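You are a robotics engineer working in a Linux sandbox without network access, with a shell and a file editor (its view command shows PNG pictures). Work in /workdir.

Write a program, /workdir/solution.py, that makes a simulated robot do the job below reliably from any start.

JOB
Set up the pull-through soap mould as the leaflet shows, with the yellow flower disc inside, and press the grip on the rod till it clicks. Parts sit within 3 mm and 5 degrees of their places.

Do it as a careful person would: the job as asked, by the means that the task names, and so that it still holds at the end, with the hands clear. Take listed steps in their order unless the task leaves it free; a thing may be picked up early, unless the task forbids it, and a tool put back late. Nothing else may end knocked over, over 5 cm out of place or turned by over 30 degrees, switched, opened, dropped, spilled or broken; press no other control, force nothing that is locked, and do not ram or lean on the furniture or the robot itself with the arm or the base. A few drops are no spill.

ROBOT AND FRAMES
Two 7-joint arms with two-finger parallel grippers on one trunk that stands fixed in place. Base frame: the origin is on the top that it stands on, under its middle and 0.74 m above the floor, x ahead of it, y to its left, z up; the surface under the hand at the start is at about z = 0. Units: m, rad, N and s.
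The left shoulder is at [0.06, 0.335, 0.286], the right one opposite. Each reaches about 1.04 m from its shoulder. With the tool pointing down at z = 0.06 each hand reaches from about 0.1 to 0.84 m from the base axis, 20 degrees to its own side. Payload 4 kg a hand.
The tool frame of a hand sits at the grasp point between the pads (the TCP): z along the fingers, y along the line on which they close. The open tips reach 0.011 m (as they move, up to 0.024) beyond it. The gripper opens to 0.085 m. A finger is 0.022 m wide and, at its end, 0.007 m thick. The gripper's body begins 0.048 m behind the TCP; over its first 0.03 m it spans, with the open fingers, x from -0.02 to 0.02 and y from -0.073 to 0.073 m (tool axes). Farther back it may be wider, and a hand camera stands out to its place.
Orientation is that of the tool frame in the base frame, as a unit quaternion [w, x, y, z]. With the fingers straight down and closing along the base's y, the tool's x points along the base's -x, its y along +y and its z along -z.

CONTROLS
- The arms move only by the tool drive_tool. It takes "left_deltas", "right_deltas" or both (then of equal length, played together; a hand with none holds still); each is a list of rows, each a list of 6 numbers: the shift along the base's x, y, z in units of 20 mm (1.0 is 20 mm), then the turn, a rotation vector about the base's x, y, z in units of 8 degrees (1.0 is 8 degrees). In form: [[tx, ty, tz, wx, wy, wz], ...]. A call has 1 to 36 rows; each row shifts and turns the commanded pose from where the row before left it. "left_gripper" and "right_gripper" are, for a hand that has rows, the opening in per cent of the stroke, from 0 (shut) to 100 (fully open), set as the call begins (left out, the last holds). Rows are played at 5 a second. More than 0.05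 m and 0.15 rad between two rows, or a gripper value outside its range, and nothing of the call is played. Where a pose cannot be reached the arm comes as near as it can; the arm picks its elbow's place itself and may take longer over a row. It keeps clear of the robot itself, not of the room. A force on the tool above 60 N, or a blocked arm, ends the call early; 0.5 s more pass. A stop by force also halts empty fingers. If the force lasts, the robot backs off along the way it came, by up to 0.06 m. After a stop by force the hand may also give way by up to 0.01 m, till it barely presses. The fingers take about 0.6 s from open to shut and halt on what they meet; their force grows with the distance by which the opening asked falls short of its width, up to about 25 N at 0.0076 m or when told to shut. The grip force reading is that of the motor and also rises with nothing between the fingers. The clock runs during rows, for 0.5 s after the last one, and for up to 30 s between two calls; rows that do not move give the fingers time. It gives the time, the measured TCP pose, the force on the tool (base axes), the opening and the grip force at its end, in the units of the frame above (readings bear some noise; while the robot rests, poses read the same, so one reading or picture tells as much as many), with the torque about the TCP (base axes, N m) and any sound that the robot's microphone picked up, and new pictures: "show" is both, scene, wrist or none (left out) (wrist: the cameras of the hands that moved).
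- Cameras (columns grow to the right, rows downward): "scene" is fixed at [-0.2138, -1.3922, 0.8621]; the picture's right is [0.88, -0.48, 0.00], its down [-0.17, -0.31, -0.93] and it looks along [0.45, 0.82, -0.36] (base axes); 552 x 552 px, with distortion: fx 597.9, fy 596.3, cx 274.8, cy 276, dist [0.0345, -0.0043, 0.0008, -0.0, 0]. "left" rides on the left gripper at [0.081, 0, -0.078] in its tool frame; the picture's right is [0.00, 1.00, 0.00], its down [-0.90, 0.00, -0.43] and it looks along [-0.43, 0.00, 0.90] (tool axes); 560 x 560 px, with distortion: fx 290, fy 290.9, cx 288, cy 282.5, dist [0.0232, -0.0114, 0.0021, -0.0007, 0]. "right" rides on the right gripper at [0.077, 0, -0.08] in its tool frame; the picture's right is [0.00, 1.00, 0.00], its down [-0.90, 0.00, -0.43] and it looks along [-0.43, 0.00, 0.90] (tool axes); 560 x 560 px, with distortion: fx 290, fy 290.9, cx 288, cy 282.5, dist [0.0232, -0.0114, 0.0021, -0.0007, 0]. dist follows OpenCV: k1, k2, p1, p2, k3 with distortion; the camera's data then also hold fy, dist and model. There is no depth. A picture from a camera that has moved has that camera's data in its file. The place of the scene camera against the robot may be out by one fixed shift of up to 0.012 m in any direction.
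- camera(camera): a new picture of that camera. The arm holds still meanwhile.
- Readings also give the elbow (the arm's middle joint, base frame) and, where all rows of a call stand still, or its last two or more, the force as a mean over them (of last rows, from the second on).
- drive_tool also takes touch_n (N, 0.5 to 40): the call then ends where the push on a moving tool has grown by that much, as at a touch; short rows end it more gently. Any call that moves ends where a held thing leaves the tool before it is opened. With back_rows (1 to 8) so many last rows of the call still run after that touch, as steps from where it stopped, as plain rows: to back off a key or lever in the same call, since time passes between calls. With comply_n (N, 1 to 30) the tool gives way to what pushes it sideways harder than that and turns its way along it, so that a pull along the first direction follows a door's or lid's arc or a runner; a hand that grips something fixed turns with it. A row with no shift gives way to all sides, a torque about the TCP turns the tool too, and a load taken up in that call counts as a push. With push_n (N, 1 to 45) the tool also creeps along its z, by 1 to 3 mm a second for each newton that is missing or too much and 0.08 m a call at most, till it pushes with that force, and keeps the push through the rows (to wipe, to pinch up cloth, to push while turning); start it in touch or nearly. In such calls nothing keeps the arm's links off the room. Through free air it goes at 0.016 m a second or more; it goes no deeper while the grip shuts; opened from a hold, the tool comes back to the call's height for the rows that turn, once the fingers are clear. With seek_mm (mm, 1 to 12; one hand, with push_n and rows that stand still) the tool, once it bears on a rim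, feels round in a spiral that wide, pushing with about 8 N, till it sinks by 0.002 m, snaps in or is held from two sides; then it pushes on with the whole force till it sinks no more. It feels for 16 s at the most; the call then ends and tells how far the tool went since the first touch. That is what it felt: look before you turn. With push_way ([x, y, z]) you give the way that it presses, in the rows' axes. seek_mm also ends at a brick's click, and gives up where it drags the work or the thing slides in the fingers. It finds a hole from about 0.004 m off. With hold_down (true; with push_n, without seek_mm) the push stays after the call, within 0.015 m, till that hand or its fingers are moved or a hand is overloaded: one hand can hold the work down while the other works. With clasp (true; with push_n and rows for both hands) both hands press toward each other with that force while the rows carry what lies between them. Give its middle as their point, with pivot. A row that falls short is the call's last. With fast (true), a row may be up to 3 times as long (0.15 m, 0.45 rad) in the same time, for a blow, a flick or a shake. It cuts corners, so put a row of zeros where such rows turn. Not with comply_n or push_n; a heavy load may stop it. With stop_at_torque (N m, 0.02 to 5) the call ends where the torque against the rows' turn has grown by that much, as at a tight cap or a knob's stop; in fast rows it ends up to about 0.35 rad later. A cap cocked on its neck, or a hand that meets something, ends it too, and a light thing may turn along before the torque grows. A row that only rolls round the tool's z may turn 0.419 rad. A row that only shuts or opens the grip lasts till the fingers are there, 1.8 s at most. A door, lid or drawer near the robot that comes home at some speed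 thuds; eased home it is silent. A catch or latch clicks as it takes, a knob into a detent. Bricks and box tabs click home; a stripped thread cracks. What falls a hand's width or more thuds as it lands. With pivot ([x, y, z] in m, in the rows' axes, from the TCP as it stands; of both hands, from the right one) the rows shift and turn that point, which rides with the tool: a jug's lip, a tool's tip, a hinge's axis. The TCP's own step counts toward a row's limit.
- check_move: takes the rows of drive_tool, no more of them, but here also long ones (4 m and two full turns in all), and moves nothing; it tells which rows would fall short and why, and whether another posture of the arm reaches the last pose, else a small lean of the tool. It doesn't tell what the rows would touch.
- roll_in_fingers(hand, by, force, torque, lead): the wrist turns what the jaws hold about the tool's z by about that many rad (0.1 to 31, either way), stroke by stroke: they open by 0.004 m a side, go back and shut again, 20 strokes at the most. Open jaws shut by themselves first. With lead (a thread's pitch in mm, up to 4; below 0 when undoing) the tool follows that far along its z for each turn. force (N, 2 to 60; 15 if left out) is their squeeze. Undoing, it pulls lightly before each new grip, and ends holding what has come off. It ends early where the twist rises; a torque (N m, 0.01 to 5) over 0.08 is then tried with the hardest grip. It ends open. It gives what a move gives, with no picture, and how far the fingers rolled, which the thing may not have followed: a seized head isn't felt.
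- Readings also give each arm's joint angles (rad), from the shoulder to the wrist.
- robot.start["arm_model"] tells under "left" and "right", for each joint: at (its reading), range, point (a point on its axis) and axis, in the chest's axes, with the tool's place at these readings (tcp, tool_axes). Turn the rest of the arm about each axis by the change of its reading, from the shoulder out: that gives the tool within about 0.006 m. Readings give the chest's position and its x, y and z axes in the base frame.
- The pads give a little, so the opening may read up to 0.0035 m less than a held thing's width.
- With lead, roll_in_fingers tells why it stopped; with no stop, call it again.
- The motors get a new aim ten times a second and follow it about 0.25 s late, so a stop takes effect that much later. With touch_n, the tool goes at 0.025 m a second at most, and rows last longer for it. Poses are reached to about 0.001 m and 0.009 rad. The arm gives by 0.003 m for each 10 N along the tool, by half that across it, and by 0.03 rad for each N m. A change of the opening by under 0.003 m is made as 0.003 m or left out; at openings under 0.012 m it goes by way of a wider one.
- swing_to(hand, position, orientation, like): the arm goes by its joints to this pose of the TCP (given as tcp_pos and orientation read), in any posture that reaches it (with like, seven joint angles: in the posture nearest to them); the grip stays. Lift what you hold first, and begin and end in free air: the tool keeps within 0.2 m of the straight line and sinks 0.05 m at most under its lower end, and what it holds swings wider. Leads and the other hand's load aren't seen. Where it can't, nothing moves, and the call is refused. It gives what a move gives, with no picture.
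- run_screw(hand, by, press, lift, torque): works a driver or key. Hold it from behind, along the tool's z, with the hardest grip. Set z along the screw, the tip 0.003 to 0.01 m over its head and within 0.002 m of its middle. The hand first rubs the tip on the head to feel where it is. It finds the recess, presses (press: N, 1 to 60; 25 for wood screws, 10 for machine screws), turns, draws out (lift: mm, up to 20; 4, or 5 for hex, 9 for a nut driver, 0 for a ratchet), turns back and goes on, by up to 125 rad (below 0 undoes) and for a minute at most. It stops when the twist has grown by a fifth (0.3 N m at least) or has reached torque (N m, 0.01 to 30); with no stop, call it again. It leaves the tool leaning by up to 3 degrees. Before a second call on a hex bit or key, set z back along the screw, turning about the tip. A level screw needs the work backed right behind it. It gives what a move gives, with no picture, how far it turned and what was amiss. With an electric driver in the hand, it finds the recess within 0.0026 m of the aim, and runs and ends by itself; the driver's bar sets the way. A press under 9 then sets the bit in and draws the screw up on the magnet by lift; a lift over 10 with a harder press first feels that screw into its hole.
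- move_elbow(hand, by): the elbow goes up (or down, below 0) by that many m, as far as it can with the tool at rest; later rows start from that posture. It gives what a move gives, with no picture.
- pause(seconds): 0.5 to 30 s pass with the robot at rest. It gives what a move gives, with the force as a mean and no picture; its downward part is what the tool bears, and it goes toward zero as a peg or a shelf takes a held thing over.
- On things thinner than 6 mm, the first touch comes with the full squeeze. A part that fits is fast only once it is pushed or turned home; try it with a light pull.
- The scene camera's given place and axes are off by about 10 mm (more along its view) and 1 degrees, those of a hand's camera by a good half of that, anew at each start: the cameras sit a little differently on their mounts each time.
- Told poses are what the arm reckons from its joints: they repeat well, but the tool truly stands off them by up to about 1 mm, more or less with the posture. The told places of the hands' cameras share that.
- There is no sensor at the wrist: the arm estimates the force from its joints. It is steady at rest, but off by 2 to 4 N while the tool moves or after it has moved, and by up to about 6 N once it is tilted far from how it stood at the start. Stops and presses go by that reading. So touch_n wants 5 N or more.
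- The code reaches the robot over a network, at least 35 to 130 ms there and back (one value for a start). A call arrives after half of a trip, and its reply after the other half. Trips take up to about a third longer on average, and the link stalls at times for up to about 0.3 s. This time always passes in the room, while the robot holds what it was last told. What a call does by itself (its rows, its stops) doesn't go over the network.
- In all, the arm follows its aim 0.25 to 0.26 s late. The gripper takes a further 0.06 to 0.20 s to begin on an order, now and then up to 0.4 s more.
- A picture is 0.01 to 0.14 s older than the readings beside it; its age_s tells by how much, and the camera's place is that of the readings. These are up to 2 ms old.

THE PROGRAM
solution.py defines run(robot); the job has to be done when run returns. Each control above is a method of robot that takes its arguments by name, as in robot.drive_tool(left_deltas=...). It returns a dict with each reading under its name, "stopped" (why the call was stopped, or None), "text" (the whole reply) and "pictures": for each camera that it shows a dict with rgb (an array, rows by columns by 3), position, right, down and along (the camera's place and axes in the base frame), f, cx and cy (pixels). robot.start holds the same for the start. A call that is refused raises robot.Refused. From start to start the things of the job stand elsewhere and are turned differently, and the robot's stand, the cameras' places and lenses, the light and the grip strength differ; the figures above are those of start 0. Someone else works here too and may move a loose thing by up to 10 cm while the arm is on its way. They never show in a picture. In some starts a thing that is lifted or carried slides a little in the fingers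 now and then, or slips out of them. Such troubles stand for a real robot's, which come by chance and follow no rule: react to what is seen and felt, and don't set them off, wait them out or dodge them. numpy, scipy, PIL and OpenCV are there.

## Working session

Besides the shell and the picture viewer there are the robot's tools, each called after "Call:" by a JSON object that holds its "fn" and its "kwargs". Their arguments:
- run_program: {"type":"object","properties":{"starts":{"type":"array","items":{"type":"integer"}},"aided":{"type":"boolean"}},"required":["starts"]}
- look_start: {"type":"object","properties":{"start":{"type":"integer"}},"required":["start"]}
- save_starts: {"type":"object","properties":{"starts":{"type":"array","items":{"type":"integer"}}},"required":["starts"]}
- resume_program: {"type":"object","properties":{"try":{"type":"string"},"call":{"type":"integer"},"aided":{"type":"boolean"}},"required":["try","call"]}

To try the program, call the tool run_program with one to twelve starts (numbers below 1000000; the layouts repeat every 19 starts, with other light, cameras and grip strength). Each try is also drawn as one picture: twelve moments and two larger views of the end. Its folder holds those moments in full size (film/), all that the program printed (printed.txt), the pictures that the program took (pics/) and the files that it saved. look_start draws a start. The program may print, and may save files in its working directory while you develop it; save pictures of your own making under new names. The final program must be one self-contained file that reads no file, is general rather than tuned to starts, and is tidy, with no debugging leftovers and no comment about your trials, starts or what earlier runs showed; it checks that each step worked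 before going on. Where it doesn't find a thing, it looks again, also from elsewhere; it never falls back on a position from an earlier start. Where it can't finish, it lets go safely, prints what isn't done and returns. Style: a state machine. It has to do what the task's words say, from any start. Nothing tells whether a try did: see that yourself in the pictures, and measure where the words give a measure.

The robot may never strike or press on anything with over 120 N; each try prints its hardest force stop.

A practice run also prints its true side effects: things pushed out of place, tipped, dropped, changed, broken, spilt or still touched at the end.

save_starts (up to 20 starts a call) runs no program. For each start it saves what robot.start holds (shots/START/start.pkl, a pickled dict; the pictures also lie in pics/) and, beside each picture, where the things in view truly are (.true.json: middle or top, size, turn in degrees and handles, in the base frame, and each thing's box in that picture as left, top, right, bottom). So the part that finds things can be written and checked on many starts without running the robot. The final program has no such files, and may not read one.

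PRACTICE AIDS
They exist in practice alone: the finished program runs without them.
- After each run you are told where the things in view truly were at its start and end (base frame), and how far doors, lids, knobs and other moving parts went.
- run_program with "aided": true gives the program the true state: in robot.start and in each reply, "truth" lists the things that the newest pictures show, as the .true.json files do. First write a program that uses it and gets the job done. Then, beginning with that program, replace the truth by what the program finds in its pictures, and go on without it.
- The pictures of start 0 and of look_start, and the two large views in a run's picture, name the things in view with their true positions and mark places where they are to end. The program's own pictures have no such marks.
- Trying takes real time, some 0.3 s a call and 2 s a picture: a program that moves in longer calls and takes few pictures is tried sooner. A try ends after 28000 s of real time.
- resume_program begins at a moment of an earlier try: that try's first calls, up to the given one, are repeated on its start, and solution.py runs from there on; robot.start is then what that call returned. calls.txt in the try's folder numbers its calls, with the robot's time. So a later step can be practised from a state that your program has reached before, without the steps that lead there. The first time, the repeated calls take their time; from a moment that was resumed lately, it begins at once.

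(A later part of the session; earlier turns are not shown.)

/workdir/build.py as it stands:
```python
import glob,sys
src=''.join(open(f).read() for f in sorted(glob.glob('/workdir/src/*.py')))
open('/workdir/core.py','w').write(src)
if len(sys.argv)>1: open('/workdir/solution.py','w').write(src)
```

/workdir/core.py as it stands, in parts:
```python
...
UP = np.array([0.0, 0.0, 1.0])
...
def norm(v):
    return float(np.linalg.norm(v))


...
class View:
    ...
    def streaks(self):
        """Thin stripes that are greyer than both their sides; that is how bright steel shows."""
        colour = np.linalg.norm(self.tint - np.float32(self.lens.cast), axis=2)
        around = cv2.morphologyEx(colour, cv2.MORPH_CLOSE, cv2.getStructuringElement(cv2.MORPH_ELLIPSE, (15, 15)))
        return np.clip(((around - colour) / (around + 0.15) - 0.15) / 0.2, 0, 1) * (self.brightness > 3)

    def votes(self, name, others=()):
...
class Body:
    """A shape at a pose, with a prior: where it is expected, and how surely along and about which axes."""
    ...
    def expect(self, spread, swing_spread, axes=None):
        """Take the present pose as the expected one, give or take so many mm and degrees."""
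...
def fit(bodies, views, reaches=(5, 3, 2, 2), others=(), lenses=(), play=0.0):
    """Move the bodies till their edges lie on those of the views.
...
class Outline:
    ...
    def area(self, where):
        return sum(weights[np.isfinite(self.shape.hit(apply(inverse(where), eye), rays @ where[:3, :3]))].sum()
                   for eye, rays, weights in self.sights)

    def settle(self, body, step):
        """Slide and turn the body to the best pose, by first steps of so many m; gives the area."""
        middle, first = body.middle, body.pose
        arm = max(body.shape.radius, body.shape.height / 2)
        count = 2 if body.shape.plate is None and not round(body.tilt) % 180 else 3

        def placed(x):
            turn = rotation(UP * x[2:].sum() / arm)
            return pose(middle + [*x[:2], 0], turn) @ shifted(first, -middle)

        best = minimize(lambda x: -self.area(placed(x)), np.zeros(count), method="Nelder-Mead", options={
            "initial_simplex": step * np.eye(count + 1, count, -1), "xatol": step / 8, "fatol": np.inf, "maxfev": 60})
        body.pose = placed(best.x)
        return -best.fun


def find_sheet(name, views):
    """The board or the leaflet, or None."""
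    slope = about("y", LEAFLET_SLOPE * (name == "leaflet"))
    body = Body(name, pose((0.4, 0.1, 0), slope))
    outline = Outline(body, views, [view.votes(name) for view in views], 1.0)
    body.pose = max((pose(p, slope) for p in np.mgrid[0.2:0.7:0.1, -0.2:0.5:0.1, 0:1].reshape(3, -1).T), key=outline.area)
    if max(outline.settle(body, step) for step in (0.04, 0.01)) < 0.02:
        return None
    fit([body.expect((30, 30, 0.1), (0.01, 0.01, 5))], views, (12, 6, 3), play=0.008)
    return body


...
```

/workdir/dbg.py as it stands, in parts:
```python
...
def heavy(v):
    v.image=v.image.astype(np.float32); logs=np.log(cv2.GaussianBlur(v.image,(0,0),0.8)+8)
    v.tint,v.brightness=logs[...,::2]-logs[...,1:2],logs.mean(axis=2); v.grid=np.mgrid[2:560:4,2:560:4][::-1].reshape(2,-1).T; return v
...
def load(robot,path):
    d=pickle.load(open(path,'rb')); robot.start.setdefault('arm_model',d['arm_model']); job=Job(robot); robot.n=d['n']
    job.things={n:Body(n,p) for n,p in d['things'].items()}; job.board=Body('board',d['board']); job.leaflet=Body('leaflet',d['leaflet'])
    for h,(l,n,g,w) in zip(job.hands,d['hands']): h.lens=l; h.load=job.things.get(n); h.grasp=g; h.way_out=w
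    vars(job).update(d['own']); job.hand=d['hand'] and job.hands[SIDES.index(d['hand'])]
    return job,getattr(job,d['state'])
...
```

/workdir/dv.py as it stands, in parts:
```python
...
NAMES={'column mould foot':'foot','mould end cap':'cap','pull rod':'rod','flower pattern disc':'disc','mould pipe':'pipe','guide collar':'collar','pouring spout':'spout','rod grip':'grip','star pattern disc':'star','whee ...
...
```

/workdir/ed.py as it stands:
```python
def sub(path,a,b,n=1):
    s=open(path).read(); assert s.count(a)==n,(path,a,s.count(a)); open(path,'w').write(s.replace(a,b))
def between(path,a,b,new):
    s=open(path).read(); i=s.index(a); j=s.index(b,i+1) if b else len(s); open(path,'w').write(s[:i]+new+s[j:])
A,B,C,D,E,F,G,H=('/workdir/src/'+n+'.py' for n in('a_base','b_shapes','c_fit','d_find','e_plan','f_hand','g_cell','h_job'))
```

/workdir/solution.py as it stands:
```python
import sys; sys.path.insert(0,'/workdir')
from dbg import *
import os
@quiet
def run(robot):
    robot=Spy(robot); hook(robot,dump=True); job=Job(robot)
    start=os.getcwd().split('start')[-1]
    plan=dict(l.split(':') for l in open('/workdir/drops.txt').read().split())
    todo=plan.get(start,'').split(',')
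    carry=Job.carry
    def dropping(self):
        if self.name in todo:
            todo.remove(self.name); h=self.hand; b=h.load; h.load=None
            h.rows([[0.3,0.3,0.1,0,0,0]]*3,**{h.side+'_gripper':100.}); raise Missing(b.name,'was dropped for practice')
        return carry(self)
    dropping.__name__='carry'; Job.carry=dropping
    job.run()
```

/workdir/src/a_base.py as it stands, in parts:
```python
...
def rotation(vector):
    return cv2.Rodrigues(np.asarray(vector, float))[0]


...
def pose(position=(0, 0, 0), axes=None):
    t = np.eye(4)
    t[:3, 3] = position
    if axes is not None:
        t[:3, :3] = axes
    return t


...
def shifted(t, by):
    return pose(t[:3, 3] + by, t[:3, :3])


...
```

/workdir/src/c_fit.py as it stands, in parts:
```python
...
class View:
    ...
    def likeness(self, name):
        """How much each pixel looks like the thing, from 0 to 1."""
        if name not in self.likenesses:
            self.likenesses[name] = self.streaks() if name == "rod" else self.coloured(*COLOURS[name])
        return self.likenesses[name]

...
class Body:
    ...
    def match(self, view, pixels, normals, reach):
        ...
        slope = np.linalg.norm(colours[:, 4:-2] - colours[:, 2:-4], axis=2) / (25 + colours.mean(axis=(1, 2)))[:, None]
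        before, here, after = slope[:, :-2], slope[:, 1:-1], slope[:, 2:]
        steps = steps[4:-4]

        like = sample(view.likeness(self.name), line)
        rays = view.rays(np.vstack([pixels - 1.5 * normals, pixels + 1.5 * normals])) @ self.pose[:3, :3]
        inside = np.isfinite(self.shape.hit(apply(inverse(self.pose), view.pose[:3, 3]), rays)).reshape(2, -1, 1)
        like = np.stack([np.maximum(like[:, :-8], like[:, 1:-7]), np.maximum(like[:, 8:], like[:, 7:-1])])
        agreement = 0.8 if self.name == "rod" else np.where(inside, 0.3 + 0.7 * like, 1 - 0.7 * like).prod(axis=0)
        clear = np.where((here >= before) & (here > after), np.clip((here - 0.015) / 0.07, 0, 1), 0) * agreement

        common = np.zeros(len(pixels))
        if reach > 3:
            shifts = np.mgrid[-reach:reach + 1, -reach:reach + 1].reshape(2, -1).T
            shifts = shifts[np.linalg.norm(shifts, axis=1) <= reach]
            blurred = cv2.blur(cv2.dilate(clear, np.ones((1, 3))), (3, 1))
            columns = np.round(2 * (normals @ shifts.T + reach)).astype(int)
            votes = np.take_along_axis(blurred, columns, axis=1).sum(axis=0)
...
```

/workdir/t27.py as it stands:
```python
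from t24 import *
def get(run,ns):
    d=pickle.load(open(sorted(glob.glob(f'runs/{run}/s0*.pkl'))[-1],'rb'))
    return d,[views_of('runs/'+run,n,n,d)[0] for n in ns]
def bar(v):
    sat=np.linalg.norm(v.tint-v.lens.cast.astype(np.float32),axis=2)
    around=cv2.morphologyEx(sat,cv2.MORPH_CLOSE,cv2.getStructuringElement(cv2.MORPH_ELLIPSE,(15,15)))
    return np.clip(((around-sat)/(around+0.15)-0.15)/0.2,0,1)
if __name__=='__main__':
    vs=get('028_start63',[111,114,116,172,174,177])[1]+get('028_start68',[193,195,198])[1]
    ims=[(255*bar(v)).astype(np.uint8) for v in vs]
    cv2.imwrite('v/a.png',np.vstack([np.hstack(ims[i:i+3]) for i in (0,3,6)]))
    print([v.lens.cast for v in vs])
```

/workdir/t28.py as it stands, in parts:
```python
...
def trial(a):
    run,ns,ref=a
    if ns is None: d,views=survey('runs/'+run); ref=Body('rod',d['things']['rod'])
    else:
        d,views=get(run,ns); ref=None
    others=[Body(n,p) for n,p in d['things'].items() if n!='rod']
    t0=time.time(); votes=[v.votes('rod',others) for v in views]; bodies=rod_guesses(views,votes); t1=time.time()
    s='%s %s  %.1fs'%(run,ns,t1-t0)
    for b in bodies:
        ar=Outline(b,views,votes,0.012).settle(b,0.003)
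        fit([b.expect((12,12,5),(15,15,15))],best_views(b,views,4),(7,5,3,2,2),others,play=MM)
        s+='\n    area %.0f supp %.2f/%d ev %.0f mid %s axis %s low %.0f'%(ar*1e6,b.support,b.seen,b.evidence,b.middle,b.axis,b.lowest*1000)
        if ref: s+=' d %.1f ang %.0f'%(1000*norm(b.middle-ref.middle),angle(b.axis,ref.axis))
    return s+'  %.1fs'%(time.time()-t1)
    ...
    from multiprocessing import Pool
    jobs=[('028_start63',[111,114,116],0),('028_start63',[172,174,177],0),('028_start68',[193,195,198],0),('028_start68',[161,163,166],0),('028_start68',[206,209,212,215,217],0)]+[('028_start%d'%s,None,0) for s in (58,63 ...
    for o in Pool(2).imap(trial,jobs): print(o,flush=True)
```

```bash
cd /workdir && export OMP_NUM_THREADS=1 OPENBLAS_NUM_THREADS=1 && python3 - <<'E'
from ed import *
sub(C,'''        agreement = 0.8 if self.name == "rod" else np.where(inside, 0.3 + 0.7 * like, 1 - 0.7 * like).prod(axis=0)
''','''        agreement = np.where(inside, np.maximum(0.3 + 0.7 * like, 0.85 * (self.name == "rod")), 1 - 0.7 * like).prod(axis=0)
''')
between(D,'    def settle(self, body, step):','def find_sheet','''    def settle(self, body, step):
        """Slide and turn the body to the best pose, by first steps of so many m; gives the area.

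        Only the rod may also rise and tip.
        """
        middle, first = body.middle, body.pose
        arm = max(body.shape.radius, body.shape.height / 2)
        count = 5 if body.name == "rod" else 2 if body.shape.plate is None and not round(body.tilt) % 180 else 3

        def placed(values):
            x, y, turn, z, tip = np.pad(values, (0, 5 - count))
            return pose(middle + [x, y, z], rotation((turn * UP + tip * np.cross(UP, first[:3, 2])) / arm)) @ shifted(first, -middle)

        best = minimize(lambda x: -self.area(placed(x)), np.zeros(count), method="Nelder-Mead", options={
            "initial_simplex": step * np.eye(count + 1, count, -1), "xatol": step / 8, "fatol": np.inf, "maxfev": 25 * count})
        body.pose = placed(best.x)
        return -best.fun


''')
E
python3 build.py && sed -i "s/        fit(\[b.expect((12,12,5),(15,15,15))\],best_views(b,views,4),(7,5,3,2,2),others,play=MM)/        p0=b.middle; fit([b.expect((12,12,5),(15,15,15))],best_views(b,views,4),(7,5,3,2,2),others,play=MM); mv=norm(b.middle-p0)*1000/; s/low %.0f'%(ar\*1e6/low %.0f mv %.1f'%(ar*1e6/; s/b.lowest\*1000)/b.lowest*1000,mv)/" t28.py && python3 t28.py; python3 - <<'E'
from t27 import *
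vs=get('028_start68',[161,163,166])[1]
cv2.imwrite('v/a.png',np.vstack([np.hstack([v.image[...,::-1] for v in vs]),np.hstack([np.repeat(255*v.likeness('rod')[...,None],3,2) for v in vs])]))
E
```

```text
028_start63 [111, 114, 116]  0.5s
    area 3098 supp 0.46/452 ev 97 mid [ 0.433 -0.092  0.04 ] axis [-0.006 -1.     0.006] low 32 mv 1.0
    area 2815 supp 0.38/459 ev 61 mid [ 0.433 -0.09   0.038] axis [ 0.002  1.    -0.003] low 31 mv 3.5
    area 2897 supp 0.46/454 ev 98 mid [ 0.433 -0.092  0.04 ] axis [-0.005 -1.     0.006] low 32 mv 1.2
    area 2674 supp 0.38/459 ev 60 mid [ 0.433 -0.089  0.038] axis [0.003 1.    0.001] low 30 mv 3.5
    area 2851 supp 0.37/459 ev 53 mid [ 0.433 -0.094  0.04 ] axis [ 0.006  1.    -0.02 ] low 34 mv 3.5
    area 3073 supp 0.36/458 ev 52 mid [ 0.433 -0.089  0.04 ] axis [-0.004 -1.     0.008] low 31 mv 4.9  3.0s
028_start63 [172, 174, 177]  0.5s
    area 1690 supp 0.59/406 ev 137 mid [0.187 0.154 0.038] axis [-0.61   0.725 -0.319] low 6 mv 1.8
    area 1547 supp 0.66/439 ev 180 mid [0.19  0.151 0.039] axis [ 0.605 -0.724  0.331] low 1 mv 0.7
    area 1764 supp 0.57/410 ev 132 mid [0.188 0.153 0.04 ] axis [-0.613  0.726 -0.312] low 9 mv 2.8
    area 1586 supp 0.65/439 ev 177 mid [0.19  0.151 0.039] axis [ 0.605 -0.724  0.331] low 1 mv 2.7
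    area 830 supp 0.52/446 ev 119 mid [0.219 0.117 0.053] axis [-0.616  0.724 -0.312] low 22 mv 1.1
    area 880 supp 0.47/457 ev 98 mid [0.206 0.132 0.047] axis [ 0.62  -0.729  0.292] low 12 mv 1.8  2.9s
028_start68 [193, 195, 198]  0.5s
    area 2945 supp 0.39/405 ev 57 mid [0.38  0.481 0.004] axis [0.018 0.998 0.052] low -9 mv 2.1
    area 3107 supp 0.44/413 ev 78 mid [0.38  0.48  0.006] axis [-0.011 -0.999 -0.031] low -0 mv 1.4
    area 2791 supp 0.42/405 ev 68 mid [0.38  0.481 0.005] axis [0.02  0.998 0.052] low -7 mv 1.1
    area 2940 supp 0.46/413 ev 86 mid [0.38  0.48  0.005] axis [-0.011 -1.    -0.029] low -0 mv 1.6
    area 1233 supp 0.39/365 ev 50 mid [0.379 0.43  0.002] axis [0.009 1.    0.01 ] low -7 mv 3.5
    area 1108 supp 0.38/347 ev 44 mid [0.378 0.417 0.002] axis [-0.014 -1.    -0.002] low -6 mv 1.9  3.2s
028_start68 [161, 163, 166]  0.5s
    area 563 supp 0.31/430 ev 26 mid [ 0.325 -0.116  0.015] axis [-0.462  0.885  0.056] low 2 mv 2.0
    area 716 supp 0.33/402 ev 34 mid [ 0.325 -0.116  0.013] axis [ 0.461 -0.887 -0.037] low 7 mv 0.7
    area 0 supp 0.29/35 ev 1 mid [ 0.299  0.11  -0.033] axis [-0.151  0.517 -0.842] low -112 mv 6.3
    area -468 supp 0.15/296 ev -29 mid [0.294 0.089 0.07 ] axis [ 0.037 -0.799  0.6  ] low 8 mv 2.9
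    area 0 supp 0.00/0 ev -0 mid [ 0.306  0.1   -0.02 ] axis [-0.103  0.722 -0.684] low -84 mv 0.0
    area -135 supp 0.21/46 ev -2 mid [ 0.301  0.171 -0.074] axis [-0.031 -0.997 -0.074] low -83 mv 15.7  2.1s
028_start68 [206, 209, 212, 215, 217]  0.7s
    area 2195 supp 0.41/269 ev 43 mid [0.38  0.48  0.006] axis [-0.007 -1.    -0.028] low 0 mv 1.4
    area 2093 supp 0.35/269 ev 26 mid [0.378 0.481 0.001] axis [0.007 1.    0.022] low -9 mv 4.9
    area 2008 supp 0.42/268 ev 46 mid [0.379 0.48  0.005] axis [-0.005 -1.    -0.025] low -0 mv 1.9
    area 1878 supp 0.35/270 ev 26 mid [0.379 0.481 0.003] axis [-0.001  1.    -0.008] low -5 mv 4.5
    area -91 supp 0.27/140 ev 3 mid [0.337 0.356 0.065] axis [-0.518 -0.432 -0.738] low -5 mv 3.5
    area -52 supp 0.27/127 ev 3 mid [0.335 0.369 0.072] axis [0.592 0.367 0.717] low 0 mv 2.5  2.2s
028_start58 None  1.1s
    area 6991 supp 0.44/534 ev 100 mid [ 0.382 -0.04   0.032] axis [-0.034  0.998  0.052] low 20 mv 1.6 d 0.4 ang 176
    area 7336 supp 0.48/534 ev 123 mid [ 0.382 -0.04   0.033] axis [ 0.023 -1.     0.003] low 25 mv 1.5 d 0.5 ang 0
    area 7400 supp 0.43/540 ev 96 mid [ 0.381 -0.041  0.035] axis [-0.03   0.999  0.03 ] low 24 mv 2.2 d 2.6 ang 178
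    area 7656 supp 0.48/534 ev 124 mid [ 0.382 -0.04   0.033] axis [ 0.023 -1.     0.002] low 25 mv 1.1 d 0.6 ang 1
    area 6240 supp 0.40/536 ev 79 mid [ 0.382 -0.038  0.033] axis [-0.024  1.     0.004] low 24 mv 2.1 d 2.6 ang 179
    area 6834 supp 0.48/535 ev 123 mid [ 0.382 -0.04   0.033] axis [ 0.023 -1.     0.003] low 25 mv 2.9 d 0.5 ang 0  7.9s
028_start63 None  1.1s
    area 6807 supp 0.50/541 ev 138 mid [ 0.425 -0.107  0.033] axis [ 0.006 -1.    -0.005] low 26 mv 2.0 d 0.7 ang 1
    area 6798 supp 0.42/542 ev 91 mid [ 0.425 -0.105  0.033] axis [-0.013  0.999  0.031] low 22 mv 0.8 d 2.5 ang 178
    area 7187 supp 0.41/541 ev 87 mid [ 0.425 -0.106  0.032] axis [-0.013  0.999  0.034] low 21 mv 1.3 d 2.4 ang 178
    area 7365 supp 0.50/541 ev 134 mid [ 0.425 -0.107  0.033] axis [ 0.005 -1.    -0.003] low 25 mv 1.0 d 0.6 ang 0
    area 5353 supp 0.40/509 ev 78 mid [ 0.425 -0.124  0.032] axis [-0.01   1.     0.029] low 22 mv 1.9 d 15.9 ang 178
    area 6315 supp 0.49/543 ev 133 mid [ 0.425 -0.107  0.033] axis [ 0.004 -1.     0.002] low 25 mv 0.6 d 0.7 ang 0  8.5s
028_start68 None  1.1s
    area 7316 supp 0.40/531 ev 81 mid [ 0.425 -0.093  0.033] axis [ 0.003 -1.    -0.009] low 25 mv 1.0 d 0.9 ang 1
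    area 6851 supp 0.37/532 ev 65 mid [ 0.425 -0.091  0.032] axis [-0.004  1.     0.015] low 22 mv 1.4 d 2.4 ang 179
    area 7627 supp 0.41/531 ev 88 mid [ 0.425 -0.093  0.032] axis [ 0.002 -1.    -0.001] low 24 mv 2.1 d 0.5 ang 0
    area 7207 supp 0.36/532 ev 57 mid [ 0.425 -0.09   0.032] axis [-0.002  1.     0.007] low 23 mv 0.9 d 2.6 ang 179
    area 6519 supp 0.36/532 ev 60 mid [ 0.425 -0.09   0.032] axis [-0.001  1.     0.004] low 23 mv 1.8 d 2.9 ang 179
    area 7012 supp 0.42/531 ev 90 mid [ 0.425 -0.093  0.032] axis [ 0.    -1.     0.002] low 24 mv 2.7 d 0.6 ang 0  7.5s
028_start70 None  1.1s
    area 7249 supp 0.45/538 ev 107 mid [ 0.43  -0.039  0.033] axis [-0.037  0.999  0.028] low 23 mv 0.8 d 1.4 ang 178
    area 7675 supp 0.52/536 ev 143 mid [ 0.43  -0.04   0.033] axis [ 0.031 -1.    -0.002] low 25 mv 1.6 d 0.7 ang 1
    area 7000 supp 0.44/535 ev 103 mid [ 0.43  -0.038  0.032] axis [-0.031  0.999  0.006] low 24 mv 0.9 d 3.0 ang 179
    area 7436 supp 0.52/536 ev 143 mid [ 0.43  -0.04   0.033] axis [ 0.03 -1.   -0.  ] low 25 mv 1.1 d 0.7 ang 1
    area 7715 supp 0.52/536 ev 144 mid [ 0.43  -0.04   0.033] axis [ 0.031 -1.    -0.001] low 25 mv 1.9 d 0.7 ang 1
    area 7685 supp 0.46/539 ev 114 mid [ 0.43  -0.04   0.034] axis [-0.037  0.999  0.03 ] low 24 mv 1.6 d 1.7 ang 178  7.9s
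028_start75 None  1.1s
    area 7327 supp 0.44/561 ev 106 mid [0.425 0.007 0.032] axis [ 0.002 -1.    -0.004] low 25 mv 0.8 d 0.9 ang 1
    area 7107 supp 0.37/548 ev 64 mid [0.426 0.007 0.031] axis [-0.016  0.999  0.051] low 19 mv 0.6 d 2.0 ang 176
    area 6785 supp 0.38/558 ev 71 mid [0.425 0.008 0.031] axis [-0.002  1.     0.01 ] low 22 mv 1.5 d 2.2 ang 179
    area 7027 supp 0.45/561 ev 112 mid [0.425 0.007 0.032] axis [ 0.001 -1.     0.001] low 24 mv 2.4 d 0.8 ang 0
    area 7472 supp 0.37/537 ev 63 mid [0.426 0.004 0.031] axis [-0.004  1.     0.017] low 21 mv 1.4 d 3.7 ang 178
    area 7659 supp 0.43/553 ev 99 mid [0.425 0.005 0.033] axis [ 0.008 -1.    -0.03 ] low 27 mv 2.0 d 1.4 ang 2  7.2s[ WARN:0@0.325] global loadsave.cpp:1063 imwrite_ Unsupported depth image for selected encoder is fallbacked to CV_8U.
```

View /workdir/v/a.png

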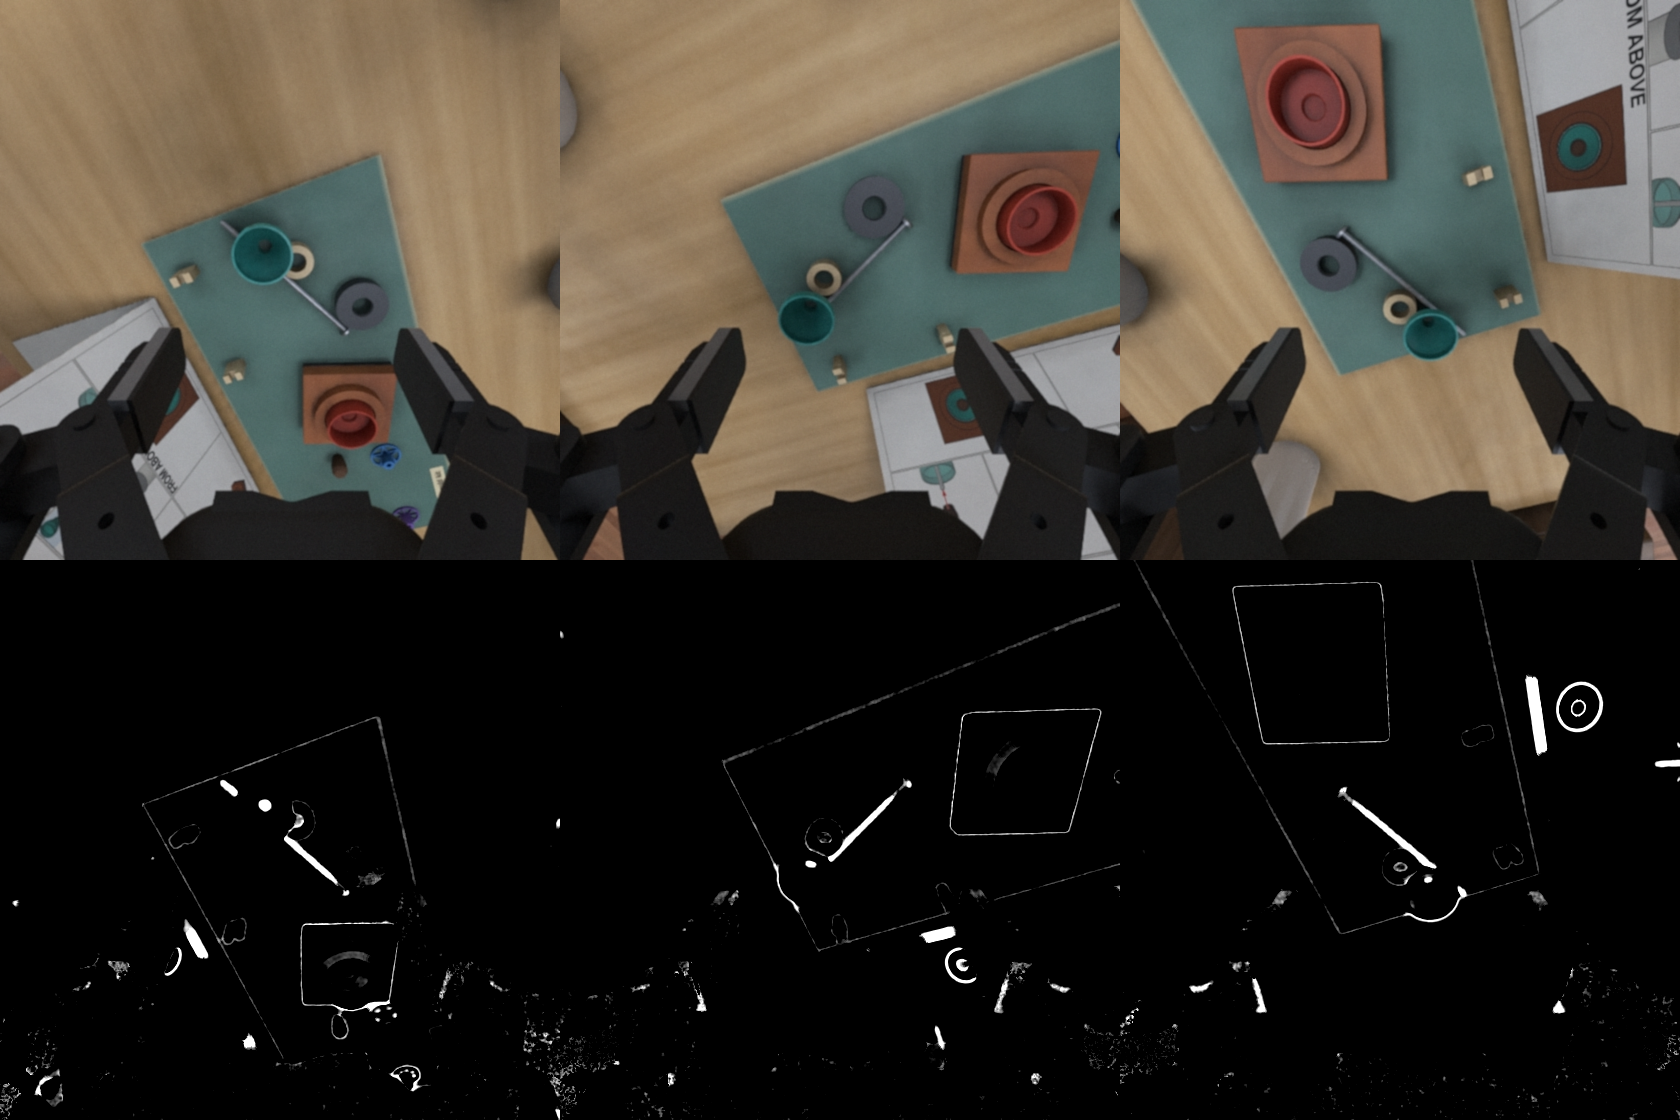

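```bash
cd /workdir && export OMP_NUM_THREADS=1 OPENBLAS_NUM_THREADS=1 && python3 - <<'E'
from ed import *
sub(C,'''        return np.clip(((around - colour) / (around + 0.15) - 0.15) / 0.2, 0, 1) * (self.brightness > 3)
''','''        depth = (around - colour) / (around + 0.15) * (self.brightness > 3)
        return np.clip((depth - np.maximum(0.15, 0.4 * cv2.dilate(depth, np.ones((7, 7))))) / 0.2, 0, 1)
''')
E
python3 build.py && cat src_028/*.py > core_old.py && cat > t29.py <<'E'
import core,core_old,pickle,glob,sys,numpy as np,dbg
from dv import NAMES
def one(f):
    d=pickle.load(open(f,'rb'))
    if 'rod' not in d['names']: return None
    out=[]
    for m in (core_old,core):
        d=pickle.load(open(f,'rb')); views=[]
        for v in d['views']:
            v=dbg.heavy(v); v.__class__=m.View; views.append(v)
        things={n:m.Body(n,p) for n,p in d['things'].items()}; rod=things['rod'].expect((2,2,1),(1.5,1.5,1))
        rod.pose=m.shifted(rod.pose,[0.001,-0.001,0])
        m.fit([rod],views,(4,3,2,2),things.values(),play=0.001)
        t=d['truth']['pull rod']; out+=[rod.support,m.norm(rod.middle-t['centre'])*1000]
    return f,'+'.join(d['names'])+str(len(views)),out
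if __name__=='__main__':
    from multiprocessing import Pool
    import collections
    R=collections.defaultdict(list)
    fs=[f for f in sorted(glob.glob('runs/02[78]_start*/fit*.pkl')) if not any(k in f for k in('start63','start68','start75'))]
    for r in Pool(2).imap(one,fs,8):
        if r: R[r[1]].append(r[2])
    for k,v in R.items():
        v=np.array(v); print('%-22s n%2d old supp min %.2f med %.2f err med %.1f max %.1f | new supp min %.2f med %.2f err med %.1f max %.1f'%(k,len(v),v[:,0].min(),np.median(v[:,0]),np.median(v[:,1]),v[:,1].max(),v[:,2].min(),np.median(v[:,2]),np.median(v[:,3]),v[:,3].max()))
E
python3 t29.py; python3 t28.py | awk '/^028/{print; n=0; next} {if(n++<2) print}'
```

```text
rod1                   n42 old supp min 0.32 med 0.63 err med 1.5 max 4.9 | new supp min 0.23 med 0.70 err med 1.5 max 4.7
rod+cap2               n13 old supp min 0.55 med 0.61 err med 1.2 max 3.9 | new supp min 0.59 med 0.63 err med 1.2 max 3.9
foot+rod2              n13 old supp min 0.62 med 0.68 err med 1.2 max 2.0 | new supp min 0.69 med 0.74 err med 1.3 max 2.0
disc+rod2              n13 old supp min 0.63 med 0.67 err med 1.1 max 2.1 | new supp min 0.68 med 0.71 err med 1.1 max 2.3
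foot+disc+rod2         n13 old supp min 0.62 med 0.66 err med 1.2 max 2.4 | new supp min 0.64 med 0.67 err med 1.1 max 1.8
pipe+rod2              n12 old supp min 0.63 med 0.65 err med 0.8 max 1.2 | new supp min 0.60 med 0.67 err med 0.9 max 1.2
foot+pipe+rod2         n12 old supp min 0.56 med 0.65 err med 1.0 max 1.4 | new supp min 0.59 med 0.71 err med 1.0 max 1.3
collar+rod2            n12 old supp min 0.62 med 0.67 err med 0.9 max 1.2 | new supp min 0.65 med 0.69 err med 0.9 max 1.2
foot+collar+rod2       n12 old supp min 0.55 med 0.61 err med 0.9 max 1.4 | new supp min 0.56 med 0.63 err med 0.9 max 1.2
spout+rod2             n12 old supp min 0.57 med 0.66 err med 0.8 max 1.8 | new supp min 0.59 med 0.70 err med 0.9 max 1.9
foot+spout+rod2        n12 old supp min 0.49 med 0.58 err med 1.0 max 1.7 | new supp min 0.52 med 0.62 err med 1.0 max 1.7
grip+rod2              n12 old supp min 0.51 med 0.60 err med 0.8 max 1.8 | new supp min 0.57 med 0.65 err med 0.8 max 1.8
028_start63 [111, 114, 116]  0.6s
    area 2237 supp 0.41/459 ev 75 mid [ 0.433 -0.089  0.037] axis [ 0.003  1.    -0.008] low 30 mv 3.4
    area 2457 supp 0.47/451 ev 98 mid [ 0.433 -0.093  0.04 ] axis [-0.004 -1.     0.008] low 31 mv 1.0
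028_start63 [172, 174, 177]  0.6s
    area 971 supp 0.67/441 ev 185 mid [0.19  0.151 0.038] axis [ 0.61  -0.725  0.32 ] low 1 mv 0.8
    area 1171 supp 0.58/411 ev 135 mid [0.188 0.153 0.04 ] axis [-0.613  0.725 -0.313] low 9 mv 2.0
028_start68 [193, 195, 198]  0.5s
    area 2409 supp 0.51/413 ev 109 mid [0.38  0.48  0.005] axis [-0.012 -0.999 -0.031] low -1 mv 1.2
    area 2286 supp 0.47/412 ev 91 mid [0.379 0.481 0.004] axis [0.015 0.999 0.034] low -7 mv 1.1
028_start68 [161, 163, 166]  0.5s
    area 229 supp 0.37/421 ev 49 mid [ 0.325 -0.117  0.013] axis [-0.469  0.883  0.034] low 2 mv 1.4
    area 344 supp 0.37/389 ev 48 mid [ 0.326 -0.117  0.014] axis [ 0.47  -0.882 -0.036] low 8 mv 0.9
028_start68 [206, 209, 212, 215, 217]  0.7s
    area 1743 supp 0.43/274 ev 50 mid [0.379 0.479 0.003] axis [0.023 0.998 0.053] low -9 mv 2.6
    area 1876 supp 0.45/271 ev 54 mid [0.379 0.48  0.005] axis [-0.015 -0.999 -0.035] low -1 mv 1.0
028_start58 None  1.1s
    area 5882 supp 0.51/534 ev 139 mid [ 0.382 -0.04   0.033] axis [ 0.023 -1.     0.001] low 25 mv 1.1 d 0.2 ang 1
    area 5834 supp 0.44/534 ev 102 mid [ 0.382 -0.039  0.033] axis [-0.03   0.999  0.037] low 22 mv 1.0 d 0.9 ang 177
028_start63 None  1.1s
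    area 5452 supp 0.44/543 ev 105 mid [ 0.425 -0.106  0.032] axis [-0.012  1.     0.028] low 21 mv 0.8 d 2.5 ang 178
    area 5422 supp 0.53/542 ev 151 mid [ 0.425 -0.107  0.033] axis [ 0.006 -1.    -0.004] low 25 mv 1.6 d 0.6 ang 1
028_start68 None  1.0s
    area 5866 supp 0.40/532 ev 80 mid [ 0.425 -0.091  0.032] axis [-0.004  1.     0.013] low 23 mv 1.3 d 2.1 ang 179
    area 6018 supp 0.47/531 ev 115 mid [ 0.425 -0.092  0.032] axis [ 0.001 -1.     0.   ] low 24 mv 0.9 d 0.5 ang 0
028_start70 None  1.1s
    area 6077 supp 0.55/536 ev 162 mid [ 0.43  -0.04   0.033] axis [ 0.031 -1.    -0.002] low 25 mv 1.3 d 0.7 ang 1
    area 5818 supp 0.49/540 ev 129 mid [ 0.43  -0.04   0.034] axis [-0.036  0.999  0.029] low 24 mv 1.6 d 1.7 ang 178
028_start75 None  1.0s
    area 5673 supp 0.42/547 ev 95 mid [0.426 0.008 0.03 ] axis [-0.008  1.     0.022] low 20 mv 0.7 d 4.0 ang 178
    area 5736 supp 0.47/553 ev 124 mid [0.425 0.006 0.033] axis [ 0.01  -0.999 -0.034] low 26 mv 0.9 d 1.4 ang 3
```

```bash
cd /workdir && export OMP_NUM_THREADS=1 OPENBLAS_NUM_THREADS=1 && grep -v "^   step" runs/028_start58/log.txt | cut -c1-230 | awk '/== orient/,/== carry cap/' ; echo ...; grep -v "^   step" runs/028_start58/log.txt | cut -c1-200 | awk '/== fetch spout/{f=1} f' | head -120
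```

```text
== orient None None #0 t0 real 0
== level_foot cap None #21 t40 real 68
  fit1 #26 | foot d[-0.4 1.4 -0.0] 0.2° t2.5 s0.65/616 err[-0.3 -1.0 -0.2] T2
  fit2 #28 | foot d[-0.1 0.1 0.0] 0.2° t2.6 s0.58/671 err[-0.4 -0.9 -0.2] T2
  fit3 #30 | foot d[-0.0 -0.1 0.0] 0.2° t2.7 s0.51/692 err[-0.4 -0.9 -0.1] T2
   #34 drive_tool stopped in row 10 (left hand): the held thing left the tool; the commanded pose is now the measured one
level_foot (cap): the foot slipped out of the fingers
== recover cap left #34 t78 real 101
== search cap left #39 t84 real 106
== search cap left #47 t112 real 127
== search cap left #53 t132 real 143
== search cap left #63 t160 real 165
== fetch cap left #73 t198 real 193
  fit4 #79 | cap d[4.2 2.2 0.0] 0.1° t0.1 s0.65/330 err[-1.0 -0.5 0.1] T0
  fit5 #81 | cap d[1.2 0.1 0.0] 0.0° t0.1 s0.04/401 err[28.2 -63.4 0.1] T0
fetch (cap): the cap is not where it was
== recover cap left #81 t216 real 209
== search cap left #86 t222 real 213
== fetch cap left #97 t263 real 243
  fit6 #100 | cap d[-0.5 -0.2 0.0] 0.4° t0.5 s0.72/316 err[-0.8 -1.0 0.4] T0
  fit7 #102 | cap d[0.1 0.1 0.0] 0.4° t0.2 s0.73/392 err[-0.7 -0.9 0.5] T0
  fit8 #104 | cap d[0.1 0.2 0.0] 0.2° t0.3 s0.72/457 err[-0.6 -0.7 0.5] T0
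== carry cap left #107 t283 real 261
...
== fetch spout right #351 t797 real 849
   !! refused swing_to it found no way there; nothing moved [ 0.29 -0.19  0.11]
   !! refused swing_to it found no way there; nothing moved [ 0.29 -0.19  0.11]
   !! refused swing_to it found no way there; nothing moved [ 0.33 -0.15  0.17]
   !! refused swing_to it found no way there; nothing moved [ 0.35 -0.13  0.2 ]
   !! refused swing_to it found no way there; nothing moved [ 0.36 -0.12  0.22]
   !! refused swing_to it found no way there; nothing moved [ 0.21 -0.18  0.15]
   !! refused swing_to it found no way there; nothing moved [ 0.29 -0.15  0.18]
   !! refused swing_to it found no way there; nothing moved [ 0.33 -0.13  0.21]
   !! refused swing_to it found no way there; nothing moved [ 0.33 -0.13  0.21]
   !! refused swing_to it found no way there; nothing moved [ 0.34 -0.12  0.21]
   !! refused swing_to it found no way there; nothing moved [ 0.29 -0.19  0.11]
   !! refused swing_to it found no way there; nothing moved [ 0.29 -0.19  0.11]
   !! refused swing_to it found no way there; nothing moved [ 0.26 -0.18  0.12]
   !! refused swing_to it found no way there; nothing moved [ 0.25 -0.18  0.12]
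   !! refused swing_to it found no way there; nothing moved [ 0.25 -0.18  0.12]
   !! refused swing_to it found no way there; nothing moved [ 0.29 -0.19  0.11]
   !! refused swing_to it found no way there; nothing moved [ 0.26 -0.17  0.1 ]
   !! refused swing_to it found no way there; nothing moved [ 0.25 -0.17  0.1 ]
   !! refused swing_to it found no way there; nothing moved [ 0.25 -0.17  0.11]
   !! refused swing_to it found no way there; nothing moved [ 0.24 -0.17  0.12]
fetch (spout): there is no free way for the left arm
== recover spout left #365 t836 real 877
== fetch spout left #369 t840 real 880
   !! refused swing_to it found no way there; nothing moved [ 0.29 -0.19  0.11]
   !! refused swing_to it found no way there; nothing moved [ 0.26 -0.18  0.15]
   !! refused swing_to it found no way there; nothing moved [ 0.25 -0.18  0.17]
   !! refused swing_to it found no way there; nothing moved [ 0.25 -0.18  0.17]
   !! refused swing_to it found no way there; nothing moved [ 0.25 -0.18  0.17]
   !! refused swing_to it found no way there; nothing moved [ 0.29 -0.2   0.11]
   !! refused swing_to it found no way there; nothing moved [ 0.22 -0.19  0.16]
   !! refused swing_to it found no way there; nothing moved [ 0.18 -0.2   0.2 ]
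   !! refused swing_to it found no way there; nothing moved [ 0.18 -0.2   0.2 ]
   !! refused swing_to it found no way there; nothing moved [ 0.17 -0.2   0.21]
   !! refused swing_to it found no way there; nothing moved [ 0.29 -0.19  0.11]
   !! refused swing_to it found no way there; nothing moved [ 0.23 -0.2   0.16]
   !! refused swing_to it found no way there; nothing moved [ 0.2  -0.2   0.19]
   !! refused swing_to it found no way there; nothing moved [ 0.18 -0.2   0.21]
   !! refused swing_to it found no way there; nothing moved [ 0.17 -0.2   0.21]
   !! refused swing_to it found no way there; nothing moved [ 0.29 -0.19  0.11]
   !! refused swing_to it found no way there; nothing moved [ 0.23 -0.2   0.16]
   !! refused swing_to it found no way there; nothing moved [ 0.2  -0.2   0.19]
   !! refused swing_to it found no way there; nothing moved [ 0.18 -0.2   0.2 ]
   !! refused swing_to it found no way there; nothing moved [ 0.17 -0.2   0.21]
fetch (spout): there is no free way for the left arm
== recover spout left #374 t850 real 891
== fetch spout left #378 t856 real 893
   !! refused swing_to it found no way there; nothing moved [ 0.29 -0.19  0.11]
   !! refused swing_to it found no way there; nothing moved [ 0.23 -0.2   0.16]
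   !! refused swing_to it found no way there; nothing moved [ 0.2  -0.2   0.19]
   !! refused swing_to it found no way there; nothing moved [ 0.18 -0.2   0.21]
   !! refused swing_to it found no way there; nothing moved [ 0.17 -0.2   0.21]
   !! refused swing_to it found no way there; nothing moved [ 0.29 -0.19  0.11]
   !! refused swing_to it found no way there; nothing moved [ 0.22 -0.2   0.16]
   !! refused swing_to it found no way there; nothing moved [ 0.19 -0.2   0.19]
   !! refused swing_to it found no way there; nothing moved [ 0.18 -0.2   0.2 ]
   !! refused swing_to it found no way there; nothing moved [ 0.17 -0.2   0.21]
   !! refused swing_to it found no way there; nothing moved [ 0.29 -0.19  0.11]
   !! refused swing_to it found no way there; nothing moved [ 0.21 -0.19  0.14]
   !! refused swing_to it found no way there; nothing moved [ 0.19 -0.19  0.17]
   !! refused swing_to it found no way there; nothing moved [ 0.17 -0.2   0.19]
   !! refused swing_to it found no way there; nothing moved [ 0.17 -0.2   0.21]
   !! refused swing_to it found no way there; nothing moved [ 0.29 -0.2   0.11]
   !! refused swing_to it found no way there; nothing moved [ 0.23 -0.19  0.15]
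   !! refused swing_to it found no way there; nothing moved [ 0.2  -0.2   0.18]
   !! refused swing_to it found no way there; nothing moved [ 0.18 -0.2   0.2 ]
   !! refused swing_to it found no way there; nothing moved [ 0.17 -0.2   0.21]
fetch (spout): there is no free way for the left arm
== recover spout left #379 t858 real 897
== fetch spout left #383 t862 real 900
   !! refused swing_to it found no way there; nothing moved [ 0.29 -0.19  0.11]
   !! refused swing_to it found no way there; nothing moved [ 0.22 -0.2   0.16]
   !! refused swing_to it found no way there; nothing moved [ 0.19 -0.2   0.19]
   !! refused swing_to it found no way there; nothing moved [ 0.18 -0.2   0.2 ]
   !! refused swing_to it found no way there; nothing moved [ 0.17 -0.2   0.21]
   !! refused swing_to it found no way there; nothing moved [ 0.29 -0.19  0.11]
   !! refused swing_to it found no way there; nothing moved [ 0.23 -0.2   0.16]
   !! refused swing_to it found no way there; nothing moved [ 0.2  -0.2   0.19]
   !! refused swing_to it found no way there; nothing moved [ 0.18 -0.2   0.21]
   !! refused swing_to it found no way there; nothing moved [ 0.17 -0.2   0.21]
   !! refused swing_to it found no way there; nothing moved [ 0.29 -0.19  0.11]
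   !! refused swing_to it found no way there; nothing moved [ 0.21 -0.19  0.14]
   !! refused swing_to it found no way there; nothing moved [ 0.19 -0.19  0.17]
   !! refused swing_to it found no way there; nothing moved [ 0.17 -0.2   0.19]
   !! refused swing_to it found no way there; nothing moved [ 0.17 -0.2   0.21]
   !! refused swing_to it found no way there; nothing moved [ 0.29 -0.19  0.11]
   !! refused swing_to it found no way there; nothing moved [ 0.22 -0.23  0.29]
   !! refused swing_to it found no way there; nothing moved [ 0.18 -0.23  0.37]
   !! refused swing_to it found no way there; nothing moved [ 0.18 -0.23  0.37]
   !! refused swing_to it found no way there; nothing moved [ 0.18 -0.23  0.37]
fetch (spout): there is no free way for the left arm
== recover spout left #389 t876 real 911
== fetch spout left #393 t880 real 913
   !! refused swing_to it found no way there; nothing moved [ 0.29 -0.19  0.11]
   !! refused swing_to it found no way there; nothing moved [ 0.29 -0.19  0.11]
   !! refused swing_to it found no way there; nothing moved [ 0.31 -0.2   0.18]
   !! refused swing_to it found no way there; nothing moved [ 0.32 -0.2   0.22]
   !! refused swing_to it found no way there; nothing moved [ 0.33 -0.2   0.24]
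   !! refused swing_to it found no way there; nothing moved [ 0.29 -0.19  0.11]
   !! refused swing_to it found no way there; nothing moved [ 0.31 -0.2   0.17]
   !! refused swing_to it found no way there; nothing moved [ 0.32 -0.2   0.21]
   !! refused swing_to it found no way there; nothing moved [ 0.33 -0.2   0.24]
   !! refused swing_to it found no way there; nothing moved [ 0.33 -0.2   0.25]
   !! refused swing_to it found no way there; nothing moved [ 0.29 -0.19  0.11]
   !! refused swing_to it found no way there; nothing moved [ 0.31 -0.19  0.18]
   !! refused swing_to it found no way there; nothing moved [ 0.32 -0.19  0.22]
   !! refused swing_to it found no way there; nothing moved [ 0.33 -0.19  0.24]
   !! refused swing_to it found no way there; nothing moved [ 0.33 -0.19  0.25]
   #398 swing_to stopped (left hand): the force on the tool passed its limit at 64 N (the readings are from after the stop); the commanded pose is now the measured one
fetch (spout): the left arm stopped (left hand): the force on the tool passed its limit at 64 N (the readings are from after the stop); the commanded pose is now the measured one
== recover spout left #398 t895 real 925
== fetch spout left #402 t899 real 928
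   !! refused swing_to it found no way there; nothing moved [ 0.29 -0.19  0.11]
   !! refused swing_to it found no way there; nothing moved [ 0.33 -0.19  0.27]
   #404 swing_to the left forearm leant on something, up to 26 N
   !! refused swing_to it found no way there; nothing moved [ 0.33 -0.19  0.27]
   #405 swing_to the left forearm leant on something, up to 42 N | stopped (left hand): the arm was blocked; the commanded pose is now the measured one
fetch (spout): the left arm stopped (left hand): the arm was blocked; the commanded pose is now the measured one
== recover spout left #405 t904 real 934
   #406 drive_tool the left forearm leant on something, up to 7 N
```

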